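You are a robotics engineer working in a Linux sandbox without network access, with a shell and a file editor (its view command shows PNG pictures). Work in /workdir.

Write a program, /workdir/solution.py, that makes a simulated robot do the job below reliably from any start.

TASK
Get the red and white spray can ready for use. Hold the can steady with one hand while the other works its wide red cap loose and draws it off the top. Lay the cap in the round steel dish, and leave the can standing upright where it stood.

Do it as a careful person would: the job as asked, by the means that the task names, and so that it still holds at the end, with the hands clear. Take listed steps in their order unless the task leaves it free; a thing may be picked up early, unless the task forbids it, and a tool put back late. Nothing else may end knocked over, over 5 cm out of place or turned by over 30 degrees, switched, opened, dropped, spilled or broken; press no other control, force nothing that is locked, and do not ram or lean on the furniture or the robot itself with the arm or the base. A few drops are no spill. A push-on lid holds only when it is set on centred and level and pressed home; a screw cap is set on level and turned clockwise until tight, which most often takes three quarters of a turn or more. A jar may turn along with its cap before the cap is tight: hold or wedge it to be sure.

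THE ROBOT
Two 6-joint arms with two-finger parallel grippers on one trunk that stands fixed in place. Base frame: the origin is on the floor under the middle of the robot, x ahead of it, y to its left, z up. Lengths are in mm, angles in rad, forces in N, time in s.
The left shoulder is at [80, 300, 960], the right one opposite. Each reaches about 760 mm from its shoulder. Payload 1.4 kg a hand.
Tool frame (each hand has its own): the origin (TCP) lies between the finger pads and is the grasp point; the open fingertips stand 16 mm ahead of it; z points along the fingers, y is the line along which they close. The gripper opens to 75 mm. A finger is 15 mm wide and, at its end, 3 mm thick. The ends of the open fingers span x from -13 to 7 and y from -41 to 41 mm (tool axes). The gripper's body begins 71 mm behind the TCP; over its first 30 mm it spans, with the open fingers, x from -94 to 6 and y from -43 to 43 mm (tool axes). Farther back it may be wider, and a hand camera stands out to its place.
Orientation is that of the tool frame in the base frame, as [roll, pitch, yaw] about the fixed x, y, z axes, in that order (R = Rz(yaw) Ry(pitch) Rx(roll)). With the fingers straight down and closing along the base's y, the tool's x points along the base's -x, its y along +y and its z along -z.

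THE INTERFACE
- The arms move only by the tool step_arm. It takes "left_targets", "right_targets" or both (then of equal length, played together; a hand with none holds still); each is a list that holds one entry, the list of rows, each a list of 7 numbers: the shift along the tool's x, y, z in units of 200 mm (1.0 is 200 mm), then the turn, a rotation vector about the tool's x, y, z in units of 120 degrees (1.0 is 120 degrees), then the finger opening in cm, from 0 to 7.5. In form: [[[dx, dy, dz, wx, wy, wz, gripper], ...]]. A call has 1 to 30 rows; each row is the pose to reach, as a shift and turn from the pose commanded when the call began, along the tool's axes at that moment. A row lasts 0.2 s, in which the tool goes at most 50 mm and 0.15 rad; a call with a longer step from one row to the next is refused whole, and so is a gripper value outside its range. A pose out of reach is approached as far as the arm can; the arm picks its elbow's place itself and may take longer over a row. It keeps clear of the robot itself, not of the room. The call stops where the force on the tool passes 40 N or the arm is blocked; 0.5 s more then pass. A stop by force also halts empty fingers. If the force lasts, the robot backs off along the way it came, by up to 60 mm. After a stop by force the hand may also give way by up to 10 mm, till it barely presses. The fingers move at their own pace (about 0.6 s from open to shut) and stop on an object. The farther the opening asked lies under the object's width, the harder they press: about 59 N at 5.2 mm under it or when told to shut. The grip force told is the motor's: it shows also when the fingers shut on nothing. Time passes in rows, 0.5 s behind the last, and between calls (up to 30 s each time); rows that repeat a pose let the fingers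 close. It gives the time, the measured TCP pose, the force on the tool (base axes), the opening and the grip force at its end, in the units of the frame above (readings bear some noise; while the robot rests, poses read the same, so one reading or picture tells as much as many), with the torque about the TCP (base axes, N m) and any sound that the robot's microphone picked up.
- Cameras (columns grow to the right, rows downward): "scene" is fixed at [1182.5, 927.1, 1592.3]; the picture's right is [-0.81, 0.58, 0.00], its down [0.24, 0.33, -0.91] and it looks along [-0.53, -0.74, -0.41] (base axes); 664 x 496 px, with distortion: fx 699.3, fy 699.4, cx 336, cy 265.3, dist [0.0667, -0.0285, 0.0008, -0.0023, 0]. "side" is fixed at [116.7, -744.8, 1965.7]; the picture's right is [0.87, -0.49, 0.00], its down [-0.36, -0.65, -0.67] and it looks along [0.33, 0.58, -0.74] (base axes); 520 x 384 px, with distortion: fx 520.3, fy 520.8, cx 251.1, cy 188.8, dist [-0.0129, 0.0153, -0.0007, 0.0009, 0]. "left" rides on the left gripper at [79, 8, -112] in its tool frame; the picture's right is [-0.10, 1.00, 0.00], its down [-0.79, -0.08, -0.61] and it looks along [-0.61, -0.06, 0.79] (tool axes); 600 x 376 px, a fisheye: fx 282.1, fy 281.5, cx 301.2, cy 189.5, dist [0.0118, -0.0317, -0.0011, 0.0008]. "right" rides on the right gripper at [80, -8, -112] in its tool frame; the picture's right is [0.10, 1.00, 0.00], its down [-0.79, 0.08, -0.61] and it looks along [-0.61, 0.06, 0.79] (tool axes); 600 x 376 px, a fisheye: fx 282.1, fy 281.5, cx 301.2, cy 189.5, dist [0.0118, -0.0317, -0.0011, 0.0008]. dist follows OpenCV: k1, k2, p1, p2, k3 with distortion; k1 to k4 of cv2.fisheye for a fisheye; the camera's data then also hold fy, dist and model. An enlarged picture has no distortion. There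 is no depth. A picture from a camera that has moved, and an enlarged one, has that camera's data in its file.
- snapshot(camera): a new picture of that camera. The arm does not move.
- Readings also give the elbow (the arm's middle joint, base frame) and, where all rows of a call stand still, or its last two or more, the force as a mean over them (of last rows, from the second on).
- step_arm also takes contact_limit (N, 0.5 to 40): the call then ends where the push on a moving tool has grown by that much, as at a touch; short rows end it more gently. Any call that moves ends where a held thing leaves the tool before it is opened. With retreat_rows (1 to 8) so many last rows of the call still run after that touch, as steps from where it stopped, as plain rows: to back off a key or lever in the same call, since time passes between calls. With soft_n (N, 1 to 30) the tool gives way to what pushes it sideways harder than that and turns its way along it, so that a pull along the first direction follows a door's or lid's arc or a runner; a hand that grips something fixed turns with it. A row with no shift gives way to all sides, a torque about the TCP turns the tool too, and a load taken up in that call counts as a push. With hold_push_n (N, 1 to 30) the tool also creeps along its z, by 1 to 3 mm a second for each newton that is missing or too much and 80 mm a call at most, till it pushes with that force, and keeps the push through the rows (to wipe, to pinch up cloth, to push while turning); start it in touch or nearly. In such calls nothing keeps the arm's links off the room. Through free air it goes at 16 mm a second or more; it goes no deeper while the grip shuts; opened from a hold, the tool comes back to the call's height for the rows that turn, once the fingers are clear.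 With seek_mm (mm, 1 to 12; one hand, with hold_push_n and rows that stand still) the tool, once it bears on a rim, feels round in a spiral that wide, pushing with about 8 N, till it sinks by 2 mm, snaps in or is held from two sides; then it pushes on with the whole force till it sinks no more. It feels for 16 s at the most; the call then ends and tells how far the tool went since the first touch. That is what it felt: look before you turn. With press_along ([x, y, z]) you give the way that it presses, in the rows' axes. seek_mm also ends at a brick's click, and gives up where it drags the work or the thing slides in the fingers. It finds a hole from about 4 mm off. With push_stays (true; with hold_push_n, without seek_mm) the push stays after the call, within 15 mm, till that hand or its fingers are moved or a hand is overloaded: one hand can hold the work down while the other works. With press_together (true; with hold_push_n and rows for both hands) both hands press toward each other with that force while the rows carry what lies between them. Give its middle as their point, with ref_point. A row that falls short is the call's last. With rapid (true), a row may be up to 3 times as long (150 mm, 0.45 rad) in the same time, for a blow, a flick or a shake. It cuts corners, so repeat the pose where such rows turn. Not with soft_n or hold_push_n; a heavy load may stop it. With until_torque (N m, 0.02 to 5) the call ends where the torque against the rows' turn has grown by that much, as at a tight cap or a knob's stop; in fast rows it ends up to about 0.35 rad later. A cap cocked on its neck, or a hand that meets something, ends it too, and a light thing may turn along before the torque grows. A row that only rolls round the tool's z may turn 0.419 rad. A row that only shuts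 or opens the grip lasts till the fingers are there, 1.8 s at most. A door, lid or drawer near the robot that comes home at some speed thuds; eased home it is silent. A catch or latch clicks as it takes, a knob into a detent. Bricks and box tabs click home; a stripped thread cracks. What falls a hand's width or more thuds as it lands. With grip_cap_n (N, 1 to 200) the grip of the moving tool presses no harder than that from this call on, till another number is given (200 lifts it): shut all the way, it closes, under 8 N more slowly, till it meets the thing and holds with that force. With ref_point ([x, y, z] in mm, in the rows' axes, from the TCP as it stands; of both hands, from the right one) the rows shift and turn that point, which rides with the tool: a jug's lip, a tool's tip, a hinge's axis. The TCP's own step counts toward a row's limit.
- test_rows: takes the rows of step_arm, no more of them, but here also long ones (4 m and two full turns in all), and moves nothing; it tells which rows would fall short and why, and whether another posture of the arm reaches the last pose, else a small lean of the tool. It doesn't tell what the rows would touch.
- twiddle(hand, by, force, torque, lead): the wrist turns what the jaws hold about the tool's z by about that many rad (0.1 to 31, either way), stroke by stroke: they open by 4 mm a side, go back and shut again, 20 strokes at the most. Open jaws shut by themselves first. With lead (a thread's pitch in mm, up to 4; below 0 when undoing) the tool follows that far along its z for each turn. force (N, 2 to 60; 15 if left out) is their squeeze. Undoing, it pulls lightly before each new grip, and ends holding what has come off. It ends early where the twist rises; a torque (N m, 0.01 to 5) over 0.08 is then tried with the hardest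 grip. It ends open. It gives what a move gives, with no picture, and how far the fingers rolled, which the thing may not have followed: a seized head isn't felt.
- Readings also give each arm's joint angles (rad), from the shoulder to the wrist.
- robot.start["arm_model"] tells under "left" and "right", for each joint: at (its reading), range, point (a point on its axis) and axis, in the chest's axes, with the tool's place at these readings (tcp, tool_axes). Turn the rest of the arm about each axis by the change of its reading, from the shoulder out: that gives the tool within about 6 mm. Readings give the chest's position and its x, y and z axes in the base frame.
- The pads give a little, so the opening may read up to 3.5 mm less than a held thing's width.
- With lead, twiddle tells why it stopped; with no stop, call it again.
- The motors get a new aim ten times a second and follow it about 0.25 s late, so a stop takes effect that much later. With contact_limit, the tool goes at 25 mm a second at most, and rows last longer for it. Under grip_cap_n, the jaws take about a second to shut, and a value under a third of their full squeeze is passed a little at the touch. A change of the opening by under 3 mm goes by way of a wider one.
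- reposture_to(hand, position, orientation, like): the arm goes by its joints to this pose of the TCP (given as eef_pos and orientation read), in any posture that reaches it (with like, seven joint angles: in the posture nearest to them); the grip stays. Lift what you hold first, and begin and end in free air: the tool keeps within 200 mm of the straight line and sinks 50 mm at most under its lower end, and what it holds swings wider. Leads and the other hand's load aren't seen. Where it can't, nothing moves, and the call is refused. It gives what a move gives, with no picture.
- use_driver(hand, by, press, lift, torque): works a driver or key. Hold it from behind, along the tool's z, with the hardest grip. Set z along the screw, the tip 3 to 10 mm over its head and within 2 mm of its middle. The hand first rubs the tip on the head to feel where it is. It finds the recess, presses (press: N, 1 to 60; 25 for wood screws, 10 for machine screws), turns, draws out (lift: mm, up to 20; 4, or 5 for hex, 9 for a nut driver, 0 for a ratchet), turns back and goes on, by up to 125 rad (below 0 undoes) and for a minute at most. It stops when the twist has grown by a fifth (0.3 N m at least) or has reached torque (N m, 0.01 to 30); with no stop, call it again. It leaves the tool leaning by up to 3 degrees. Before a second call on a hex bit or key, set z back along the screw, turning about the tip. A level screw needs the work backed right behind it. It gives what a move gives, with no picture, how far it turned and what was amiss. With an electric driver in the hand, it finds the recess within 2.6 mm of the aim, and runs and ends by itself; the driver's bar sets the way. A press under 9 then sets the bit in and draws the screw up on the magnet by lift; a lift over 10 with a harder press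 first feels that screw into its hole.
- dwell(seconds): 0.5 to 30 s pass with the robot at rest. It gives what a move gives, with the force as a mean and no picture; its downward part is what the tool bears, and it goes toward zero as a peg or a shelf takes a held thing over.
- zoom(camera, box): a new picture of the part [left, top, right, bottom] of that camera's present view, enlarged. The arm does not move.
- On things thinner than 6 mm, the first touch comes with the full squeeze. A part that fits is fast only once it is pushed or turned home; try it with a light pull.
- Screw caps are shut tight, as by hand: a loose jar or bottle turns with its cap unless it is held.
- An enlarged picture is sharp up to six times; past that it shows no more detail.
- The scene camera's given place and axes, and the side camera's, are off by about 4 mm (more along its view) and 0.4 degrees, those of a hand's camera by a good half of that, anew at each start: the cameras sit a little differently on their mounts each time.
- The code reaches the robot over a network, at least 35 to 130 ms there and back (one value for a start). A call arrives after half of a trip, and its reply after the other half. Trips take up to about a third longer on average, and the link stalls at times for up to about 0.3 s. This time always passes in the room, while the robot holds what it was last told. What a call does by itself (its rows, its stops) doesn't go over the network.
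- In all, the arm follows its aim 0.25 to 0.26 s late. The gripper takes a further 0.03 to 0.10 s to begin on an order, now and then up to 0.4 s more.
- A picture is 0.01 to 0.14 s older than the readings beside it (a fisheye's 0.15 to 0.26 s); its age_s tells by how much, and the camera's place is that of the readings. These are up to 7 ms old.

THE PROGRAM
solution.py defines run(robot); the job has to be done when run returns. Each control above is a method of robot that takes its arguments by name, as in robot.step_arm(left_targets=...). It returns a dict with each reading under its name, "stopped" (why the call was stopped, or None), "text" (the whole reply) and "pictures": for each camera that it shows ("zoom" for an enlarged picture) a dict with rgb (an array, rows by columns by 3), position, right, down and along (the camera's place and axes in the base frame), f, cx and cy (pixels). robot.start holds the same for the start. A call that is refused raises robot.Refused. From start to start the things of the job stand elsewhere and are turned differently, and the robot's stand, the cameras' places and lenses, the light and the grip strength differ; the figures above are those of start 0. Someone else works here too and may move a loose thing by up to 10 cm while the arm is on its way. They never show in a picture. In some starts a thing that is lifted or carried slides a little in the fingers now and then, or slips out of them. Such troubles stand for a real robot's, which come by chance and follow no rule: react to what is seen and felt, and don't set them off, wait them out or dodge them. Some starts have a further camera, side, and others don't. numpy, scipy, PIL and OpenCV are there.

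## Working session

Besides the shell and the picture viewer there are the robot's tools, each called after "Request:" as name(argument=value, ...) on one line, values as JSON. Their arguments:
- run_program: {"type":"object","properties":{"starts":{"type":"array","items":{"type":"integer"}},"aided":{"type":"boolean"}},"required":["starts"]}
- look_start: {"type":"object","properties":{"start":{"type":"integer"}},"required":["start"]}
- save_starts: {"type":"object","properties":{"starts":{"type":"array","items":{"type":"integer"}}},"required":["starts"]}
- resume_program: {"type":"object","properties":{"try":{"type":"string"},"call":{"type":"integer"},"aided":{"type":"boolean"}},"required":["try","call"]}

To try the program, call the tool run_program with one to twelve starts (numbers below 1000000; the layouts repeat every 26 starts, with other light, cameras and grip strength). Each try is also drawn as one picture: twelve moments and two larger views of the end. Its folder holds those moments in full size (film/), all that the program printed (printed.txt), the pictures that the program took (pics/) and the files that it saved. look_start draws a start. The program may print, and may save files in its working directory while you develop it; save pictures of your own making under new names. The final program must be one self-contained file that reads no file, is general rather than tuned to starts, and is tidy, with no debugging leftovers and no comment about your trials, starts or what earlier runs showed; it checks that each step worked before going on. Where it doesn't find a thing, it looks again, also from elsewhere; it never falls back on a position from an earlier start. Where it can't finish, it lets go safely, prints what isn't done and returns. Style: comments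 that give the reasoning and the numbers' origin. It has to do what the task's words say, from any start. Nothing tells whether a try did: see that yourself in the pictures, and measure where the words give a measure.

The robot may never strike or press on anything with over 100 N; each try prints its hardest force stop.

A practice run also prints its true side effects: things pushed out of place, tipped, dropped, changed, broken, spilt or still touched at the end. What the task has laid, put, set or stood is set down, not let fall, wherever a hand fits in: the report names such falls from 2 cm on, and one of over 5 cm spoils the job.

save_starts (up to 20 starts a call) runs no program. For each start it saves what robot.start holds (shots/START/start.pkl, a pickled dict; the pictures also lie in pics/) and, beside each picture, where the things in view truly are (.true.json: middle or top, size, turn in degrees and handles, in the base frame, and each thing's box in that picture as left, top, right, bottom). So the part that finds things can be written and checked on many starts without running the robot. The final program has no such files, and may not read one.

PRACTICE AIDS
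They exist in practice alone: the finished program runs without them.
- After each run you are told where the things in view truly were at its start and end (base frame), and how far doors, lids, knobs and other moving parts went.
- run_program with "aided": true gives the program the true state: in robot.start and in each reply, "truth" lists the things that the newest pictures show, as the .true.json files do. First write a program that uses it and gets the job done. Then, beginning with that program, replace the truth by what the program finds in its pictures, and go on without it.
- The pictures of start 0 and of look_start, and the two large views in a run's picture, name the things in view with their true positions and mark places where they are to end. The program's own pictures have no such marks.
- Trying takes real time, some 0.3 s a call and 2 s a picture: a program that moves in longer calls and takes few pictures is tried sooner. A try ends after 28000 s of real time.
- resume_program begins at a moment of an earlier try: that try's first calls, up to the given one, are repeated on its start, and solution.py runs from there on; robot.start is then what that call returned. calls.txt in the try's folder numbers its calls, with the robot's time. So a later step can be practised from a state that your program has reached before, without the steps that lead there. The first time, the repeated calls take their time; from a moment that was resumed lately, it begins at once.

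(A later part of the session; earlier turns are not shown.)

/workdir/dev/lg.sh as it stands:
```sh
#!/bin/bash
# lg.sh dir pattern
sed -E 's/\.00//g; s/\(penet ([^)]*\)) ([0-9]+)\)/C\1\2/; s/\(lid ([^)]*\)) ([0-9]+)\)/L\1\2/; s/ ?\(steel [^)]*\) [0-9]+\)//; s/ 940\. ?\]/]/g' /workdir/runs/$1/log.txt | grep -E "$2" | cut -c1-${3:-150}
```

```bash
cd /workdir/src; cat d_job.py
```

```text
# ---------------------------------------------------------------------------------------------
# The job
# ---------------------------------------------------------------------------------------------

# The right hand. Steeper than 18 degrees its body would meet the cap. At 10 degrees its camera
# hangs 77 under the TCP and its fingers stand 97 over it.
HOLD_PITCH = 10 * DEG
CARRY_HEIGHT = 100.0    # on the label, with the camera 23 clear of the bench
HOLD_HEIGHT = 38.0      # the fingers then end some 20 under those of the left hand
HOLD_DEPTH = 3.0        # the TCP goes this far past the can's axis, where the pads are wider
CARRY_LIFT = 22.0       # the arm dips as it sets off; from so low a can that slips stays standing
CAN_WEIGHT = 4.0        # N
# The left hand.
CAP_GRIP = 158.0        # a little over the cap's middle, which keeps the hand high in the dish
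CAP_SHORT = 2.0         # the TCP stays this far before the cap's axis, for the sake of reach
CAP_DRAW = 55.0         # the nozzle stands 31 up into the cap
HANDS_APART = 80 * DEG  # seen from above; the two grippers then clear each other
LAST_LOOK = 30.0        # from here the fingertips are still 7 clear of the can
DISH_SCORE = 0.47       # the dish scores 0.5 to 0.85, the best of the clutter up to 0.45


def dish_clearance(spot, azimuth, dish):
    """Gap between the dish and the can with the right hand's fingers and camera."""
    ahead, aside = level(azimuth), np.cross(UP, level(azimuth))
    parts = [(0, 0, CAN_RADIUS), (-5, 38, 10), (-5, -38, 10), (-45, 48, 13), (-45, -48, 13),
             (-125, 0, 20)]
    return min(distance(spot + a * ahead + b * aside, dish) - radius
               for a, b, radius in parts) - DISH_RADIUS


def camera_drop(pitch):
    """How far a hand's camera hangs under its TCP."""
    return (CAMERA_CORNERS @ [np.cos(pitch), 0, np.sin(pitch)]).max()


def hold_pose(spot, azimuth, height, short=-HOLD_DEPTH):
    return facing(spot, azimuth, short, height, HOLD_PITCH)


class Job:
    def __init__(self, robot):
        self.rig = Rig(robot)
        self.left, self.right = self.rig.left, self.rig.right
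        # Places are those that the right hand finds; the other cameras are matched to it.
        self.can = self.dish = self.edge = None
        self.camera_offsets = {}
        self.home = {}              # the can's own place, by each camera that saw it there
        self.home_azimuth = None    # from where the right hand first took it
        self.turned = 0.0           # how far it has been turned since
        self.capped = True
        self.grip_pitch = 0.0       # the left hand's pitch at which the cap in it is level
        # Out from under the bench's edge: up, and 20 back so that the fingers clear it.
        self.rests = {hand: facing(hand.position, 0, 20, 150, 55 * DEG)
                      for hand in (self.left, self.right)}

    # ---- looking ----

    def rough_can(self):
        """The can by the fixed cameras, to within 40, anywhere in the arms' reach; or None."""
        for camera in self.rig.fixed_cameras:
            view = self.rig.fixed_view(camera)
            found = find_can(view, np.array([650, 0, BENCH]), (220, 450, 0), self.capped)
            if found:
                return found[0]
        return None

    def fixed_look(self, with_can):
        """Renew the dish's place by the fixed cameras. Gives its score, and the can by camera.

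        Such a camera errs alike for the dish and the can, whose place the right hand has found.
        """
        best, cans = 0.0, {}
        for camera in self.rig.fixed_cameras:
            view = self.rig.fixed_view(camera)
            found = with_can and find_can(view, self.can, (54, 54, 0), self.capped)
            if found:
                cans[camera] = found[0]
                self.camera_offsets[camera] = self.can - found[0]
            dish, score = find_dish(view, (self.edge + 150, 50), (130, 400))
            if score > max(best, DISH_SCORE):
                self.dish = dish + self.camera_offsets.get(camera, 0)
            best = max(best, score)
        DBG('rough dish', self.dish)
        return best, cans

    def sight_can(self, hand, window):
        """Look at the can and learn from it how the hand truly stands. Gives the view and foot.

        The can stands upright on the bench, which tells the hand's lean and height.
        """
        view = self.rig.view(hand)
        found = find_can(view, self.can, window, self.capped)
        if not found:
            return view, None
        foot, axis = found
        motion = turning(np.cross(axis, UP), hand.position)
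        offset = self.can - apply(motion, foot)
        motion = shifted(motion, offset if hand is self.left else offset * UP)
        hand.correct(motion)
        view.pose, foot = motion @ view.pose, apply(motion, foot)
        DBG('sight', hand, foot, hand.error[:3, 3], Rotation.from_matrix(hand.error[:3, :3]).as_rotvec() / DEG)
        return view, foot

    def can_places(self):
        """Where to look for the can, and from how far aside: the likely first, then all along."""
        for aside in (0, 15 * DEG, -15 * DEG):
            if self.can is not None:
                yield self.can, aside
            rough = self.rough_can()
            if rough is not None:
                yield rough, -aside
        for y in (-150, -350, 50):
            yield np.array([620, y, BENCH]), 0

    def overview(self, place, aside=0.0):
        """Put the right hand where its camera takes in a place and the bench's edge before it.

        It is then higher than anything near the edge. Past 420 from the shoulder the wrist
        cannot bend down so far.
        """
        right = self.right
        short = max(220, distance(place, right.shoulder) - 420)
        right.move(facing(place, heading(place - right.shoulder) + aside, short, 180, 52 * DEG))

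    def survey(self):
        """Measure the can and the bench's edge with the right hand's camera."""
        right = self.right
        for self.can, aside in self.can_places():
            self.overview(self.can, aside)
            view, foot = self.sight_can(right, (150, 150, 54))
            if foot is None:
                continue
            if distance(foot, self.can) > 45:       # off to the side the fit is less true
                self.can = foot
                self.overview(foot, aside)
                view, foot = self.sight_can(right, (54, 54, 54))
            edge = foot is not None and find_edge(view, foot)
            if edge:
                # The robot stands square to the bench, so any slant of the edge is the hand's.
                right.correct(turning(-edge[1] * UP, right.position))
                self.can = apply(turning(-edge[1] * UP, right.position), foot)
                self.edge = self.can[0] - edge[0]
                DBG('survey', self.can, self.edge)
                return
        raise Trouble("no upright can was found")

    def face(self, place, short):
        """Put the left hand `short` before a place on the bench, for a look under its fingers.

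        From farther back, where it has to be for a far place, it looks flatter.
        """
        azimuth = heading(place - self.left.shoulder)
        poses = [facing(place, azimuth, back, 140, max(52 - back / 5, 20) * DEG)
                 for back in range(short, 300, 10)]
        self.left.move(next((p for p in poses if self.left.slack(p) > 8), poses[-1]), speed=120)

    def look_at_dish(self, place, short):
        """Measure the dish near a place with the left hand's camera. False if it is not there."""
        self.face(place, short)
        view = self.rig.view(self.left)
        dish, score = find_dish(view, place, (110, 110), np.arange(-20, 21, 4))
        if score > DISH_SCORE:
            self.left.correct(make_pose(UP * (BENCH - dish[2]), np.eye(3)))
            self.dish = np.r_[dish[:2], BENCH]
        return score > DISH_SCORE

    def confirm_dish(self):
        """Look from close by until the dish is found where it is thought to be."""
        for _ in range(3):
            thought = self.dish
            if not (self.look_at_dish(thought, 60) or self.fixed_look(False)[0] > DISH_SCORE):
                break
            if distance(self.dish, thought) < 30:
                return True
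        return False

    def sight_dish(self):
        """Measure the dish; if it is not where it was, look for it along the bench."""
        if self.dish is not None and self.confirm_dish():
            return
        for aside in (280, 180, 380, 480):
            place = np.array([self.edge + 130, self.can[1] + aside, BENCH])
            if self.look_at_dish(place, 110) and self.confirm_dish():
                return
        raise Trouble("the dish was not found")

    # ---- planning ----

    def cap_pitch(self, spot, azimuth, margin):
        """The steepest pitch at which the left hand can draw the cap off, or None."""
        for pitch in np.radians([15, 10, 5, 0]):
            if self.left.slack(facing(spot, azimuth, 0, CAP_GRIP + CAP_DRAW, pitch)) > margin:
                return pitch
        return None

    def way_clearance(self, start_azimuth, spot, azimuth):
        """The least gap to the dish while the can is carried straight to a spot."""
        return min(dish_clearance(self.can + part * (spot - self.can),
                                  start_azimuth + part * (azimuth - start_azimuth), self.dish)
                   for part in np.linspace(0.1, 1, 10))

    def choose_spot(self, start_azimuth, may_stay):
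        """The nearest spot at which both hands can work, and the right hand's azimuth there."""
        spots = list(grid((self.edge + 62, self.can[1] + 120, BENCH), (16, 220, 0), 8))
        options = []
        for spot in spots + [self.can] * may_stay:
            # A carried can lands up to 8 off its aim, so a new spot needs that much more room.
            stays = spot is self.can
            margin = 14 if stays else 22
            for azimuth in np.radians([30, 20, 40, 10]):
                # The camera's front, 115 behind the TCP and 24 wide, must miss the edge.
                overhang = (self.edge - spot[0] + (115 - HOLD_DEPTH) * np.cos(azimuth)
                            - 12 * np.sin(azimuth))
                pitch = self.cap_pitch(spot, azimuth - HANDS_APART, margin + 6)
                reach = self.right.slack(hold_pose(spot, azimuth, CARRY_HEIGHT + CARRY_LIFT))
                if pitch is None or min(overhang, reach) < margin:
                    continue
                # In mm of way: a flat left hand, carrying at all and a can near the edge cost extra.
                cost = 0.8 * (15 - pitch / DEG) ** 2 + abs(azimuth / DEG - 30)
                if not stays:
                    cost += 100 if self.home_azimuth is None else 400
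                    cost += distance(spot, self.can) + 3 * max(0, self.edge + 60 - spot[0])
                options.append((cost, spot, azimuth))
        best = (np.inf, None, None)
        for cost, spot, azimuth in sorted(options, key=lambda option: option[0]):
            if cost > best[0]:
                break
            gap = self.way_clearance(azimuth if spot is self.can else start_azimuth, spot, azimuth)
            cost += 10 * max(0, 28 - gap)
            if dish_clearance(spot, azimuth, self.dish) > 5 and cost < best[0]:
                best = (cost, spot, azimuth)
        DBG('plan', best)
        if best[1] is None:
            raise Trouble("there is no free spot at which both hands reach the can")
        return best[1:]

    def laying(self):
        """TCP's spot, azimuth, pitch, lowest height and gap to the can for laying the cap.

        At 28 degrees the camera stays 12 over the bench while the cap lies on the dish's floor.
        For a far dish the hand is flatter and uses the near side, up to 24 of the 29 to spare.
        """
        natural = heading(self.dish - self.left.shoulder)
        options = []
        for azimuth in natural - np.radians([0, 6, 12, 18, 24]):
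            for short in (0, 8, 16, 24):
                spot = self.dish - (short + CAP_SHORT) * level(azimuth)
                # The gripper is 122 wide, and passes the can on its way.
                behind = np.clip((self.can - spot) @ level(azimuth), -200, 0)
                gap = distance(self.can, spot + behind * level(azimuth)) - CAN_RADIUS - 61
                for pitch in np.radians(np.arange(28, 4, -2)):
                    lowest = max(DISH_FLOOR + CAP_GRIP - CAP_BOTTOM - 6, camera_drop(pitch) + 3)
                    if self.left.slack(facing(spot, azimuth, 0, lowest + 5, pitch)) > 1:
                        cost = 28 - pitch / DEG + short / 8 + max(0, 20 - gap) / 2
                        options.append((cost, spot, azimuth, pitch, lowest, gap))
                        break
        if not options:
            raise Trouble("the dish is out of the left hand's reach")
        return min(options, key=lambda option: option[0])[1:]

    # ---- the can ----

    def check_can(self, window):
        """Look at the can from where the right hand is, and take over the place it finds."""
        _, foot = self.sight_can(self.right, window)
        if foot is None or distance(foot, self.can) > 22:
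            raise Trouble("the can is not where it was")
        # So small a change is the arm's own error, which shifts the bench and the dish alike.
        self.edge += foot[0] - self.can[0]
        self.dish = self.dish + foot - self.can
        self.can = foot

    def close_in(self, azimuth):
        """Bring the right hand just before the can, looking twice on the way."""
        self.right.move(facing(self.can, azimuth, 90, CARRY_HEIGHT + 5, 27 * DEG))
        self.check_can((120, 120, 42))
        self.right.move(hold_pose(self.can, azimuth, CARRY_HEIGHT, LAST_LOOK), within=3)
        # The bare can's red band is out of view from here; the fit starts where it just stood.
        self.check_can((42, 42, 30) if self.capped else (0, 0, 0))

    def grip_can(self, azimuth, height):
        """From the last look: line up, slide the fingers round the can, sink and shut."""
        right = self.right
        right.move(hold_pose(self.can, azimuth, CARRY_HEIGHT, LAST_LOOK - 5), within=1.5)
        right.move(hold_pose(self.can, azimuth, CARRY_HEIGHT), speed=50, within=3)
        if height < CARRY_HEIGHT:
            right.move(hold_pose(self.can, azimuth, height), speed=60, within=3)
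        right.grip()

    def carry_can(self, start_azimuth, spot, azimuth):
        """From the last look: take the can, stand it at a spot, and let go of it."""
        right = self.right
        height = CARRY_HEIGHT + CARRY_LIFT
        if self.way_clearance(start_azimuth, spot, azimuth) < 8:
            height += DISH_FLOOR + CAP_TOP - CAP_BOTTOM     # over the dish with the cap in it
        self.grip_can(start_azimuth, CARRY_HEIGHT)
        self.rig.step({right: right.loaded_aim(CAN_WEIGHT + 1)}, speed=60)
        DBG('load', right)
        right.move(hold_pose(self.can, start_azimuth, height), speed=60, within=4)
        # A short first leg takes up the joints' friction, and the next makes good the dip.
        start, turn = self.can, azimuth - start_azimuth
        for part in (0.1, 0.5, 1.0):
            self.can = start + part * (spot - start)
            self.turned = start_azimuth + part * turn - self.home_azimuth
            right.move(hold_pose(self.can, start_azimuth + part * turn, height), speed=80,
                       within=2.5 if part == 1 else None)
        if not right.holds:
            raise Trouble("the can slipped out of the fingers")
        self.let_go_of_can()

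    def let_go_of_can(self):
        """Stand the can on the bench if it is lifted, open, and draw the right hand back."""
        right = self.right
        if right.holds and right.position[2] > BENCH + CARRY_HEIGHT - 10:
            right.set_down(BENCH + CARRY_HEIGHT - 25, CAN_WEIGHT + 1)
        if right.opening == SHUT or distance(right.position, self.can) < 55:
            right.set_jaws(OPEN)
            right.back_off(55)

    def hold_can(self):
        """Get the right hand to hold the can low down, at a spot where the left can work.

        Gives the hand's azimuth.
        """
        for _ in range(3):
            self.survey()
            _, cans = self.fixed_look(True)
            if self.home_azimuth is None:
                self.home = {**cans, "right": self.can}
            if self.dish is None:
                self.sight_dish()
                self.left.move(self.rests[self.left])
            natural = heading(self.can - self.right.shoulder)
            spot, azimuth = self.choose_spot(natural, may_stay=True)
            stays = spot is self.can
            self.close_in(azimuth if stays else natural)
            if self.home_azimuth is None:
                self.home_azimuth = azimuth if stays else natural
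            if stays:
                self.grip_can(azimuth, HOLD_HEIGHT)
                return azimuth
            self.fixed_look(False)
            self.carry_can(natural, *self.choose_spot(natural, may_stay=False))
        raise Trouble("the can did not come to stand where both hands reach it")

    def stand_can_back(self):
        """Set the can on its own place, turned as it was, until a look finds it there.

        A fixed camera tells a shift to within 4, the right hand's only to within 12, as the play
        in the arm's joints moves it.
        """
        self.let_go_of_can()
        for _ in range(4):
            self.survey()
            _, cans = self.fixed_look(True)
            shifts = [cans[camera] - self.home[camera] for camera in cans if camera in self.home]
            shift = np.mean(shifts, axis=0) if shifts else self.can - self.home["right"]
            DBG('home', shift, shifts, self.can - self.home["right"], self.turned / DEG)
            if np.linalg.norm(shift) < (10 if shifts else 18) and abs(self.turned) < 10 * DEG:
                return
            self.close_in(self.home_azimuth + self.turned)
            self.carry_can(self.home_azimuth + self.turned, self.can - shift, self.home_azimuth)
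        raise Trouble("the can did not come to stand on its own place")

    # ---- the cap ----

    def take_cap(self, azimuth):
        """With the can held: grip the cap, work it loose and draw it up off the nozzle."""
        left, right = self.left, self.right
        pitch = 20 * DEG
        for short, height, within in ((130, CAP_GRIP + 20, None), (LAST_LOOK, CAP_GRIP, 3)):
            left.move(facing(self.can, azimuth, short, height, pitch), within=within)
            if self.sight_can(left, (54, 54, 54))[1] is None:
                raise Trouble("the left hand does not see the cap")
            if not within:
                pitch = self.grip_pitch = self.cap_pitch(self.can, azimuth, 15) or 0.0
        left.move(facing(self.can, azimuth, LAST_LOOK - 5, CAP_GRIP, pitch), within=1.5)
        left.move(facing(self.can, azimuth, CAP_SHORT, CAP_GRIP, pitch), speed=50, within=2.5)
        left.grip()

        self.work_cap_loose()
        left.move(facing(self.can, azimuth, CAP_SHORT, CAP_GRIP + CAP_DRAW, pitch), speed=60, within=5)
        # The hand dips by up to 20 as it sets off sideways, so it leaves the nozzle on the rise.
        left.move(facing(self.can, azimuth, 55, CAP_GRIP + CAP_DRAW + 35, pitch), speed=60)
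        if not left.holds:
            raise Trouble("the cap slipped out of the fingers")

    def work_cap_loose(self):
        """Twist the cap to and fro by 10 degrees under a growing pull; it gives at 3 to 12 N.

        The right hand bears down with what the can's weight does not take, so the can stays on
        the bench. Each stroke also takes back half of what the hands have drifted sideways.
        """
        left, right = self.left, self.right
        more, right_aim = 1.2, right.aim
        starts = {hand: hand.position for hand in (left, right)}
        for stroke in range(20):
            twist = (10 if stroke == 0 else 20) * (-1) ** stroke * DEG
            aims = {left: left.loaded_aim(more, turning(twist * UP, left.aim[:3, 3]) @ left.aim),
                    right: right.loaded_aim(-more if stroke > 1 else 0)}
            self.rig.step({hand: shifted(aim, (starts[hand] - hand.position) * [0.5, 0.5, 0])
                           for hand, aim in aims.items()}, speed=40)
            DBG('pull', more * (stroke + 1), left, right)
            if (left.position - starts[left] - (right.position - starts[right]))[2] > 12:
                self.capped = False
                self.rig.step({right: right_aim})
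                return
        self.rig.step({left: left.loaded_aim(-20 * more), right: right_aim})
        raise Trouble("the cap does not come loose")

    def lay_cap(self):
        """Lower the cap until the dish bears it, let go, and look that it lies there."""
        left = self.left
        if self.laying()[-1] < 10:      # the can is in the left hand's way, so it goes back first
            left.move(facing(self.can + [20, 230, 0], 0, 0, 120, 20 * DEG), speed=120)
            self.stand_can_back()
        self.sight_dish()
        spot, azimuth, pitch, lowest, _ = self.laying()
        DBG('laying', spot, azimuth / DEG, pitch / DEG, lowest)
        # At 100 the cap clears the rim by 20. Where the arm is stretched, flatter reaches higher.
        poses = [facing(spot, azimuth, 0, 100, pitch - flatter * DEG) for flatter in range(0, 12, 2)]
        over = next((pose for pose in poses if left.slack(pose) > 3), poses[-1])
        left.move(over, speed=100, within=4)
        left.move(facing(spot, azimuth, 0, max(72, lowest + 4), pitch), speed=50)
        if not left.holds:
            raise Trouble("the cap slipped out of the fingers")
        left.set_down(BENCH + lowest + 4, 1.1)
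        self.rig.view(left)  # DBG
        left.set_jaws(OPEN)
        left.move(shifted(over, 10 * UP - 8 * level(azimuth)), speed=60)
        if not self.cap_in_dish():
            raise Trouble("the cap is not in the dish")

    def cap_in_dish(self):
        """Look from before the dish. A cap in it has its centre 23 to 33 over the floor."""
        self.face(self.dish, 90)
        centres = grid(self.dish + (DISH_FLOOR + 28) * UP, (36, 36, 4), 4)
        score = cap_likeness(self.rig.view(self.left), centres)
        DBG('in dish', score.max(), centres[score.argmax()] - self.dish)
        return score.max() > 0.4

    def work(self):
        self.can = self.rough_can()
        self.rig.step(self.rests)
        self.take_cap(self.hold_can() - HANDS_APART)
        self.lay_cap()
        self.left.move(self.rests[self.left])
        self.stand_can_back()


def run(robot):
    job = Job(robot)
    try:
        job.work()
    except Trouble as trouble:
        DBG('TROUBLE', trouble)
        print("Not done:", trouble)
```

```bash
cd /workdir; ls runs | tail -8; dev/lg.sh 017_start8 'move|jaws|load|down|!!|TROUBLE' 220 | tail -32; echo; dev/lg.sh 017_start20 'move|jaws|load|down|!!|TROUBLE' 220 | head -32; cat dev/sum.py
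```

```text
015_start23
016_start1
017_start20
017_start26
017_start38
017_start40
017_start42
017_start8
move t110 r [509.8 -106.1 1050.5] [29.7 26.6 0.1] w75.0 F[0 1 1] lead[1 0 -5] -> [509.7 -106. 1045. ] [30. 27. 0.]
move t113 r [568.5 -69.8 1039.7] [30.2 9.7 -0.1] w75.0 F[-3 -2 1] lead[2 3 -1] -> [568.5 -70.8 1040. ] [30. 10. 0.]
move t115 r [571.1 -63.8 1040.5] [29.7 9.9 0.1] w75.0 F[-4 -1 -1] lead[2 3 -3] -> [570.7 -63.6 1040. ] [30. 10. 0.]
move t117 r [594.7 -49.5 1040.3] [29.8 9.8 0.1] w75.0 F[-4 -3 0] lead[2 3 -3] -> [595. -49.6 1040. ] [30. 10. 0.]
jaws t118 r [594.7 -49.5 1040.7] [29.7 10.3 0. ] w64.7 F[-3 -3 1] lead[2 3 -4]
load t120 r [594.9 -49.5 1042.6] [29.8 10.8 0.2] w64.7 F[-5 -2 -6] lead[6 5 35]
move t122 r [596. -49.2 1060.5] [30. 10.2 0.1] w64.7 F[0 0 -4] lead[3 3 48] -> [595. -49.6 1062. ] [30. 10. 0.]
move t124 r [597. -68. 1071.4] [28. 9.3 -0.1] w64.7 F[6 3 -2] lead[3 -1 38] -> [596.6 -72.2 1062. ] [27.2 10. 0. ]
move t126 r [602.1 -162.1 1061.4] [16.5 10.4 -0.6] w64.7 F[4 2 -3] lead[3 -2 39] -> [602.9 -162.8 1062. ] [16.2 10. -0. ]
move t128 r [610.6 -275.6 1061.6] [2. 9.9 -0.5] w64.7 F[4 0 -3] lead[4 -2 39] -> [610.6 -276.2 1062. ] [2.5 10. 0. ]
down t129 r [609.4 -275.7 1058.4] [2. 10.2 -0.6] w64.7 F[4 1 -2] lead[4 -2 35] 0.58
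down t130 r [608.2 -277.2 1054.6] [2. 10.9 -0.4] w64.7 F[2 0 -3] lead[4 -1 31] 1.09
down t131 r [606.4 -276.8 1049.6] [2. 11.5 -0.4] w64.7 F[3 1 -1] lead[5 -1 29] 1.43
down t132 r [604.7 -277.4 1044.6] [2. 12.5 -0.5] w64.7 F[1 0 -1] lead[6 -1 26] 1.77
down t133 r [603.4 -277.6 1041.3] [1.7 13. -0.5] w64.7 F[1 1 -1] lead[6 -1 22] 2.34
down t134 r [603.4 -277.5 1040.9] [1.8 12.7 -0.5] w64.7 F[1 0 0] lead[5 -1 15] 3.29
down t136 r [603.3 -277.8 1040.4] [1.9 12.6 -0.5] w64.7 F[0 1 1] lead[4 -1 8] 4.22
down t136 r [603.3 -277.9 1040.1] [1.9 12.7 -0.5] w64.7 F[0 0 2] lead[3 0 1] 5.18
jaws t139 r [603.4 -276.4 1040.3] [1.9 12.7 -0.5] w75.0 F[1 0 -2] lead[3 -2 1]
move t141 r [552.2 -279.7 1038.1] [1.9 12.2 -0.4] w75.0 F[4 1 1] lead[-1 -1 3] -> [548.4 -278.2 1040.3] [1.9 12.7 -0.5]
move t143 r [385.4 -286.6 1123.7] [2.1 51.2 -0.2] w75.0 F[-1 0 -2] lead[2 0 0] -> [387.8 -285.8 1120. ] [2.5 52. 0. ]
move t147 r [499.6 -282.8 1049.8] [3.1 27. 0.4] w75.0 F[0 -1 3] lead[1 -3 -5] -> [499.5 -285.6 1045. ] [2.5 27. 0. ]
move t149 r [565.3 -282.4 1041.7] [2.2 9.9 -0.3] w75.0 F[0 1 3] lead[1 -1 -7] -> [564.9 -281.2 1040. ] [2.5 10. 0. ]
move t151 r [569.4 -279.8 1040.7] [2.2 9.9 -0.1] w75.0 F[-3 0 -2] lead[2 0 -2] -> [568.6 -279.6 1040. ] [2.5 10. 0. ]
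move t153 r [597. -278.7 1041.2] [2.3 9.7 -0.1] w75.0 F[-4 -1 -2] lead[2 1 -3] -> [596.6 -278.4 1040. ] [2.5 10. 0. ]
jaws t154 r [597.2 -278.3 1041.7] [2.3 9.9 -0.1] w64.7 F[-2 -1 1] lead[2 0 -3]
load t156 r [597.6 -279. 1043.2] [2.3 10.2 -0. ] w64.7 F[-2 0 -4] lead[6 1 32]
move t159 r [596.3 -278. 1061.6] [2.8 10.5 0.2] w64.7 F[4 0 -4] lead[6 1 45] -> [596.6 -278.4 1062. ] [2.5 10. 0. ]
move t160 r [596.7 -277.2 1062.7] [2.5 10.3 0.2] w64.7 F[4 -2 -4] lead[7 0 45] -> [597.9 -278.3 1062. ] [2.5 10. 0. ]
move t161 r [607.5 -277.9 1095.9] [2.5 3.9 0.2] w13.7 F[-1 0 0] lead[2 0 10] -> [603.1 -278. 1062. ] [2.5 10. 0. ]
move t167 r [617.3 -276.4 1093.4] [2.6 8. 0.1] w13.5 F[-3 -1 7] lead[-15 -4 -81] -> [609.6 -277.5 1062. ] [2.5 10. 0. ]
TROUBLE the right hand did not get to its place

move t4 r [433.1 -248.9 1123.5] [7.7 51.1 0.1] w75.0 F[-5 0 -6] lead[2 3 -1] -> [436.2 -246.2 1120. ] [8.1 52. 0. ]
move t9 r [572.5 -224.9 1050. ] [8. 26.9 0.2] w75.0 F[1 0 2] lead[0 2 -6] -> [570.5 -226.1 1045. ] [8.2 27. 0. ]
move t10 r [626.7 -214.7 1039.6] [8.1 10. -0.1] w75.0 F[1 0 2] lead[1 2 -5] -> [627.2 -214.3 1040. ] [8.2 10. 0. ]
move t18 r [630.3 -212.7 1040.9] [8.3 9.9 0. ] w75.0 F[1 0 1] lead[-1 2 -5] -> [629.7 -212.8 1040. ] [8.2 10. 0. ]
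move t20 r [657.9 -208.3 1039.7] [8.2 9.9 0.1] w75.0 F[-6 -2 -2] lead[1 1 -4] -> [657.4 -208.7 1040. ] [8.2 10. 0. ]
jaws t22 r [657.8 -207.9 1039.8] [8.3 9.9 0.2] w64.2 F[-4 0 0] lead[1 1 -4]
load t23 r [657.9 -208.1 1041.9] [8.2 10.6 0.2] w64.2 F[-5 -2 -4] lead[5 2 36]
move t29 r [658.7 -207.8 1079.3] [8.2 7.8 -0.2] w63.6 F[-4 0 2] lead[-1 -1 -14] -> [657.4 -208.7 1062. ] [8.2 10. 0. ]
TROUBLE the right hand did not get to its place
# short summary of the logs of one run: sum.py NNN
import sys,glob,re,numpy as np
for d in sorted(glob.glob('/workdir/runs/%s_*'%sys.argv[1]),key=lambda d:int(d.split('start')[1])):
    L=open(d+'/log.txt').read().split('\n'); out=[d.split('_')[-1]]
    tilt=[int(x) for l in L for x in re.findall(r'\(penet \([^)]*\) (\d+)\)',l)]
    q=[]
    for i,l in enumerate(L):
        if l.startswith('can ') and not L[i+1].startswith('can '):
            j=i; qq=[]
            while L[j].startswith('can '): qq.append(float(L[j].split()[2])); j-=1
            if 'left' in L[j] or 'right' in L[j]: q.append(max(qq))
    pulls=[l.split()[1] for l in L if l.startswith('pull')]
    out.append('tilt%s q%.2f pull %s'%(max(tilt) if tilt else '-',min(q) if q else 0,pulls[-1] if pulls else '-'))
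    out.append('carries %d'%sum(l.startswith('load') for l in L))
    out.append('home '+','.join('%.0f'%np.linalg.norm([float(x) for x in l.split('[')[1].split(']')[0].split()]) for l in L if l.startswith('home')))
    out.append('Ldish '+','.join(L[i+1].split()[-1][:-1] for i,l in enumerate(L) if l.startswith('snap') and ' left' in l and L[i+1].startswith('dish')))
    out.append('in '+','.join(l.split()[2] for l in L if l.startswith('in dish')))
    out+= [re.sub(r'approached as far as the arm can: ','',l)[:130] for l in L if (l.startswith('!!') and 'pop' not in l) or l.startswith('TROUBLE') or 'Error' in l]
    print(' | '.join(out))
```

```bash
cd /workdir; dev/lg.sh 017_start38 'move|jaws|load|down|!!|TROUBLE|pull|laying|dish|home|plan' 200; cat runs/017_start38/calls.txt | tail -5
```

```text
move t4 r [335.6 -241.9 1121.1] [11.8 52.6 0.1] w75.0 F[-2 -1 -2] lead[3 1 1] -> [339.4 -241. 1120. ] [12. 52. -0.]
dish ([567.57 -14.] 0.84)
dish ([570.07 -19.] 0.81)
rough dish [567.53 -13.37]
plan (220.45 [548.57 -154.79] 0.52)
move t9 r [468.1 -212.7 1050.2] [11.7 26.3 -0.5] w75.0 F[-2 0 1] lead[2 0 -4] -> [466.5 -213.5 1045. ] [12. 27. 0.]
move t11 r [527.3 -204.1 1041. ] [12.3 9.7 0.3] w75.0 F[0 1 2] lead[0 0 -5] -> [526.1 -204. 1040. ] [12. 10. 0.]
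dish ([568.02 -14.] 0.85)
dish ([568.02 -19.] 0.81)
rough dish [567.99 -13.37]
plan (528.37 [549.02 -150.52] 0.52)
move t18 r [531. -203.5 1039.1] [12.2 9.9 0.1] w75.0 F[2 1 0] lead[-1 0 2] -> [530.6 -203.7 1040. ] [12. 10. 0.]
move t21 r [557.8 -198.1 1039.5] [12. 10.2 -0.1] w75.0 F[-4 0 -2] lead[1 1 -1] -> [558. -197.9 1040. ] [12. 10. 0.]
jaws t22 r [558.3 -197.7 1040.3] [12. 10.1 -0.3] w64.8 F[-2 0 1] lead[1 1 -2]
load t24 r [558.9 -198.8 1041.9] [12. 10.7 -0.2] w64.8 F[-5 -1 -3] lead[6 3 32]
move t26 r [558.3 -197.4 1062.2] [11.7 10.1 -0. ] w64.8 F[2 0 -6] lead[5 1 43] -> [558. -197.9 1062. ] [12. 10. 0.]
move t27 r [557.3 -193.2 1063.2] [13.7 9.9 0.4] w64.8 F[1 1 -4] lead[5 1 42] -> [557.3 -193. 1062. ] [13.8 10. -0. ]
move t28 r [551.6 -173.2 1066.2] [21.2 9.4 1.1] w64.8 F[-1 -1 -4] lead[8 1 38] -> [554.8 -173.4 1062. ] [21. 10. -0.]
move t31 r [551.7 -149. 1064.1] [30.3 9.9 -0.1] w64.8 F[-2 0 -2] lead[7 3 28] -> [551.6 -149. 1062. ] [30. 10. 0.]
down t32 r [552. -148.4 1062.6] [30. 10.1 -0.3] w64.8 F[-1 -1 -2] lead[6 2 23] 0.78
down t33 r [551.4 -148.3 1057.2] [30. 10.9 -0.1] w64.8 F[-2 -1 -3] lead[6 2 21] 0.98
down t34 r [550.4 -148.7 1049.1] [29.9 12.1 0.1] w64.8 F[-2 -1 -1] lead[6 2 23] 0.81
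down t36 r [549.3 -149.3 1043.7] [30.1 12.9 0.2] w64.8 F[-1 0 -2] lead[6 2 21] 1.01
down t36 r [549.4 -149. 1043.2] [30. 12.9 0.2] w64.8 F[-2 -1 -2] lead[5 2 15] 1.94
down t38 r [549.3 -149.1 1042.8] [30.1 12.6 0.2] w64.8 F[1 0 0] lead[4 1 9] 2.89
down t38 r [549.3 -148.9 1042.4] [30.1 12.6 0.2] w64.8 F[-1 0 2] lead[3 1 2] 3.83
down t40 r [549.6 -149.2 1042.2] [30. 12.5 0.1] w64.8 F[-3 -1 2] lead[2 1 -4] 4.80
down t40 r [549.6 -148.7 1041.9] [30. 12.5 0.1] w64.8 F[-2 -1 3] lead[1 0 -10] 5.76
jaws t42 r [550.1 -148.9 1040.7] [30. 12.5 0.1] w75.0 F[-2 0 2] lead[0 0 -9]
move t44 r [504.8 -175.2 1029.3] [29.8 13.9 0.8] w75.0 F[3 0 0] lead[-2 -1 2] -> [502.5 -176.4 1040.7] [30. 12.5 0.1]
move t46 r [336.7 -217.4 1121.3] [17.6 51.4 -0.2] w75.0 F[-2 -1 -4] lead[0 1 1] -> [338.6 -214.9 1120. ] [17. 52. -0.]
dish ([565.97 -14.] 0.78)
dish ([568.47 -19.] 0.81)
rough dish [567.3 -14.98]
plan (80 [545.47 -149.73] 0.52)
move t51 r [465.3 -192.3 1049.6] [29.6 26.7 0.2] w75.0 F[0 1 3] lead[2 -1 -4] -> [467.5 -194.7 1045. ] [30. 27. 0.]
move t54 r [519.6 -165.5 1040.3] [30.3 9.8 -0. ] w75.0 F[0 -1 1] lead[1 2 -5] -> [519.2 -166. 1040. ] [30. 10. 0.]
move t56 r [524.1 -162.9 1039.3] [29.9 10.2 0. ] w75.0 F[1 0 2] lead[0 1 -3] -> [523.2 -163.5 1040. ] [30. 10. 0.]
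move t60 r [548.3 -149.2 1040.1] [30.1 10.1 0.1] w75.0 F[-3 -1 -2] lead[0 2 -1] -> [547.4 -149.5 1040. ] [30. 10. 0.]
move t63 r [547.1 -148.8 978. ] [30.1 9.9 0.1] w75.0 F[0 0 3] lead[0 0 -5] -> [547.4 -149.5 978. ] [30. 10. 0.]
jaws t64 r [547.2 -148.9 977.8] [30. 9.9 0.1] w64.8 F[-2 -1 3] lead[0 0 -5]
move t68 l [459.8 -49.3 1118.1] [-49.5 20.2 -0.4] w75.0 F[-2 3 -2] lead[1 -2 2] -> [461.3 -51.4 1118. ] [-50. 20. -0.]
move t70 l [524.1 -126.5 1098.9] [-50.7 10.3 0.2] w75.0 F[-6 7 -3] lead[2 -3 1] -> [525.5 -128. 1098. ] [-50. 10. 0.]
move t74 l [528.8 -133. 1098.6] [-49.7 10.1 -0. ] w75.0 F[-2 1 -1] lead[-1 -2 -4] -> [528.8 -131.8 1098. ] [-50. 10. 0.]
move t75 l [543.9 -148.2 1097.7] [-49.8 9.9 0. ] w75.0 F[-5 5 -2] lead[-1 -3 -4] -> [543.5 -149.4 1098. ] [-50. 10. 0.]
jaws t77 l [542. -150.2 1097.6] [-50.2 10. -0.1] w64.8 F[-5 6 0] lead[1 -1 -4]
pull 1.20 t78 l [539.2 -151.9 1099.2] [-41.9 10.2 0.2] w64.8 F[-1 1 -1] lead[3 2 6] t78 r [546.3 -149. 978.1] [31. 9.8 0.4] w64.8 F[0 -2 2] lead[1 0 -5]
!! None (heard: pop)
pull 2.40 t79 l [541.2 -150.6 1120.8] [-59.8 7.3 -0.1] w64.8 F[-5 4 -2] lead[3 -1 -5] t79 r [547.2 -148.9 977.9] [30.4 9.7 0.3] w64.8 F[-2 -2 2] lead[0 0 -5]
move t82 l [546.1 -147.8 1152.5] [-50.1 10.1 0.5] w64.8 F[-1 2 0] lead[0 -2 -4] -> [543.5 -149.4 1153. ] [-50. 10. 0.]
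move t84 l [512.8 -115.3 1176.9] [-50.1 11. -0.3] w64.8 F[7 -7 5] lead[-3 4 7] -> [509.5 -108.8 1188. ] [-50. 10. 0.]
move t86 l [510.6 17.5 1090.2] [-32.4 38.6 0.1] w64.8 F[-2 2 -1] lead[2 2 -4] -> [515.8 15.6 1080. ] [-32. 40. 0.]
dish ([570.16 -10.21 936. ] 0.58)
laying [568.45 -9.18] -31.30 28 36
move t90 l [568.4 -8. 1043.3] [-31. 28.4 0. ] w64.8 F[0 0 2] lead[2 1 -7] -> [568.5 -9.2 1040. ] [-31.3 28. 0. ]
move t91 l [570.4 -8.9 1013.2] [-31.1 28. 0. ] w64.8 F[-2 -1 2] lead[0 1 -8] -> [568.5 -9.2 1012. ] [-31.3 28. 0. ]
down t92 l [569.7 -7.3 1004.1] [-31.1 29. -0.1] w64.8 F[-3 2 0] lead[0 0 -6] -0.21
down t93 l [568.2 -7.1 996.2] [-31.2 30. -0.1] w64.8 F[1 -1 1] lead[0 0 -6] -0.25
down t94 l [568. -7.1 992.5] [-31.2 30.5 -0.1] w64.8 F[-3 3 2] lead[-1 1 -10] 0.26
down t95 l [567.9 -7. 992.3] [-31.3 30.5 -0.2] w64.8 F[-1 1 2] lead[-2 1 -17] 1.25
jaws t97 l [567.9 -6.6 990.1] [-31.3 30.7 -0.1] w75.0 F[-1 -1 2] lead[-2 1 -15]
move t99 l [559.5 -3.4 1021.5] [-31.5 31.2 -0.1] w75.0 F[-2 1 -2] lead[0 0 14] -> [561.6 -5. 1050. ] [-31.3 28. 0. ]
move t101 l [496.6 34.2 1091.9] [-30.9 32.3 0. ] w75.0 F[2 -1 2] lead[-4 2 2] -> [493.3 36.5 1080. ] [-31.3 34. 0. ]
in dish 1 [-16. 16. 46.]
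move t104 l [285.6 304.7 1092.7] [0.1 54.9 -0.2] w75.0 F[2 -1 2] lead[-3 -1 -1] -> [286.6 301.4 1090. ] [0. 55. 0.]
jaws t106 r [547.3 -149.4 977.9] [30.2 9.8 0.2] w75.0 F[-1 0 0] lead[0 0 -5]
move t108 r [501.2 -175.5 969. ] [30. 11. 0.9] w75.0 F[4 1 -1] lead[-2 -1 4] -> [499.8 -177. 977.9] [30.2 9.8 0.2]
move t110 r [331. -217.1 1121.3] [17.5 51.4 -0.4] w75.0 F[-2 -2 -3] lead[2 0 3] -> [334.6 -215.7 1120. ] [17.1 52. -0. ]
dish ([569.49 -11.5] 0.63)
dish ([566.99 -19.] 0.56)
rough dish [562.77 -16.75]
home [-11.99 46.21 0. ] ([-10.9 45.99 0. ] [-13.08 46.43 0. ]) [-17.58 40.11 0. ] 17.98
move t114 r [460.4 -197.3 1051.9] [29.5 26.9 0.1] w75.0 F[0 1 2] lead[0 -2 -4] -> [459. -199.7 1045. ] [30. 27. 0.]
move t117 r [516.9 -167.7 1040.7] [30.3 9.8 0.2] w75.0 F[-3 0 1] lead[-1 1 -7] -> [516.8 -167.5 1040. ] [30. 10. 0.]
move t121 r [521.6 -162.5 1040.7] [30.1 10. 0.1] w75.0 F[1 1 1] lead[-1 0 -4] -> [520.8 -162.7 1040. ] [30. 10. 0.]
move t124 r [545.7 -149.3 1041.7] [30.2 9.6 -0.3] w75.0 F[-4 -2 0] lead[3 2 1] -> [545. -148.7 1040. ] [30. 10. 0.]
jaws t125 r [545.9 -148.9 1041.7] [29.9 9.6 -0.4] w64.8 F[-4 -2 0] lead[2 2 1]
load t127 r [546. -148.8 1043.6] [30. 10.3 -0.1] w64.8 F[-1 0 -4] lead[7 3 32]
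move t129 r [545.4 -148.6 1062.8] [30. 10.1 -0. ] w64.8 F[0 0 -5] lead[4 3 40] -> [545. -148.7 1062. ] [30. 10. 0.]
move t130 r [546.9 -152.2 1066.4] [28.3 9.8 -0.5] w64.8 F[3 0 -3] lead[4 2 35] -> [546.3 -153.4 1062. ] [28.2 10. -0. ]
move t131 r [551.5 -171.1 1062. ] [21.1 10.5 -0.6] w64.8 F[5 1 -2] lead[3 1 35] -> [551.2 -172.3 1062. ] [21. 10. -0.]
move t133 r [557.4 -195.7 1061.7] [12.1 9.9 -0.8] w64.8 F[4 0 -3] lead[3 1 36] -> [557.3 -195.8 1062. ] [12. 10. 0.]
down t134 r [556. -196.1 1057.4] [11.7 10.4 -1. ] w64.8 F[4 1 -2] lead[4 1 33] 0.38
down t135 r [554.4 -196.6 1053.5] [11.8 10.9 -0.9] w64.8 F[3 1 -1] lead[5 1 30] 0.83
down t136 r [551.9 -197.5 1046.3] [11.8 11.8 -0.8] w64.8 F[2 0 -3] lead[6 2 30] 0.80
down t137 r [551. -196.8 1044.9] [11.9 12.1 -0.8] w64.8 F[2 1 -1] lead[6 1 25] 1.60
down t138 r [550.7 -197.2 1043.4] [11.8 12.1 -0.8] w64.8 F[2 0 0] lead[5 1 20] 2.38
down t139 r [550.8 -197.6 1043.1] [11.8 11.9 -0.8] w64.8 F[2 0 0] lead[4 1 13] 3.34
down t140 r [551. -197.9 1042.8] [11.8 11.9 -0.8] w64.8 F[0 0 1] lead[3 1 7] 4.29
down t141 r [550.9 -197.6 1042.5] [11.8 11.8 -0.8] w64.8 F[0 1 2] lead[2 1 0] 5.25
jaws t143 r [550.8 -197.4 1042.5] [11.8 11.8 -0.9] w75.0 F[1 0 0] lead[2 1 0]
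move t145 r [501.1 -207.8 1041.7] [11.7 11.2 -0.8] w75.0 F[5 2 0] lead[-2 0 1] -> [497. -208.6 1042.5] [11.8 11.8 -0.9]
move t147 r [336.2 -242.5 1120.6] [11.3 52.1 -0.5] w75.0 F[-2 0 -4] lead[0 1 0] -> [339.1 -241.6 1120. ] [11.8 52. 0. ]
dish ([569.18 -11.5] 0.69)
dish ([569.18 -19.] 0.56)
rough dish [562.56 -14.53]
home [-12.41 -1.13 -0. ] ([-11.3 -1.49 -0. ] [-13.52 -0.77 0. ]) [-17.89 -5.15 -0. ] 0
move t151 r [450.2 -220.6 1050.1] [12. 26.8 0. ] w75.0 F[0 0 2] lead[-1 3 -5] -> [448.7 -218.7 1045. ] [12. 27. 0.]
move t153 r [513.4 -202.4 1039.5] [12.2 10.1 -0. ] w75.0 F[-3 0 3] lead[-2 1 -4] -> [512.6 -203.9 1040. ] [12. 10. 0.]
move t155 r [519.7 -202.1 1040.7] [11.8 9.8 0. ] w75.0 F[-4 -1 -2] lead[2 1 1] -> [519.7 -202.5 1040. ] [12. 10. 0.]
move t157 r [547.1 -196.2 1040.2] [12.1 9.9 0. ] w75.0 F[-4 -1 -1] lead[2 0 0] -> [547.1 -196.7 1040. ] [12. 10. 0.]
jaws t158 r [547.3 -196.3 1040.3] [12.1 9.8 0.1] w64.8 F[-4 -1 0] lead[2 0 0]
load t160 r [548.1 -196. 1042.8] [12.3 10.2 0.2] w64.8 F[-3 0 -4] lead[7 1 32]
move t162 r [548.3 -196.6 1062.4] [12.1 10.2 -0. ] w64.8 F[0 0 -5] lead[6 1 42] -> [547.1 -196.7 1062. ] [12. 10. 0.]
move t163 r [548.3 -196.5 1062.7] [12.1 10.2 -0. ] w64.8 F[0 0 -6] lead[6 1 41] -> [548.3 -196.5 1062. ] [12. 10. 0.]
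move t164 r [550.7 -195.6 1068.9] [11.8 9.3 -0.2] w64.8 F[-2 -1 -4] lead[8 0 34] -> [553.3 -196.1 1062. ] [12. 10. 0.]
move t165 r [558.3 -196. 1062.4] [11.7 10. -0.1] w64.8 F[-5 0 -4] lead[9 1 34] -> [559.5 -195.5 1062. ] [12. 10. 0.]
down t166 r [558.7 -196.5 1060.6] [12.2 10.2 0. ] w64.8 F[-3 0 -3] lead[8 1 28] 0.74
down t167 r [559. -195.8 1058.5] [12.2 10.4 0. ] w64.8 F[-2 0 -1] lead[7 0 23] 1.44
down t168 r [559.4 -196.7 1052.5] [12.1 11.3 0. ] w64.8 F[1 1 -1] lead[6 1 22] 1.59
down t169 r [557.6 -196.7 1046.6] [12. 12. 0.] w64.8 F[0 0 -2] lead[7 1 22] 1.74
down t170 r [556.8 -196.7 1042.7] [12.2 12.7 0.1] w64.8 F[-1 0 1] lead[6 0 19] 2.18
down t171 r [556.9 -197. 1042.4] [12.2 12.6 0.1] w64.8 F[-1 0 1] lead[5 0 12] 3.14
down t172 r [556.9 -197.1 1041.8] [12.1 12.2 0. ] w64.8 F[-1 1 1] lead[4 0 6] 4.05
down t173 r [557. -196.6 1041.6] [12.1 12.2 -0. ] w64.8 F[-2 0 1] lead[3 -1 -1] 5.03
jaws t176 r [556.7 -196.1 1041.6] [12.3 12.2 0. ] w75.0 F[0 0 0] lead[3 -1 -1]
move t178 r [507.4 -208.9 1038.4] [12. 12.1 0. ] w75.0 F[3 2 0] lead[-1 0 2] -> [503. -207.8 1041.6] [12.3 12.2 0. ]
move t180 r [340.2 -240.2 1121.8] [11.9 51.3 0.1] w75.0 F[-2 -1 -3] lead[0 -1 1] -> [341.3 -241.2 1120. ] [11.8 52. 0. ]
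dish ([570.15 -11.5] 0.69)
dish ([567.65 -19.] 0.56)
rough dish [562.63 -13.85]
home [-7.03 -0.8 -0. ] ([-5.95 -1.22 -0. ] [-8.12 -0.39 0. ]) [-13.42 -4.2 -0. ] 0
146 177.6 s step_arm
147 179.8 s step_arm
148 179.9 s snapshot
149 180.5 s snapshot
150 181.2 s snapshot
```

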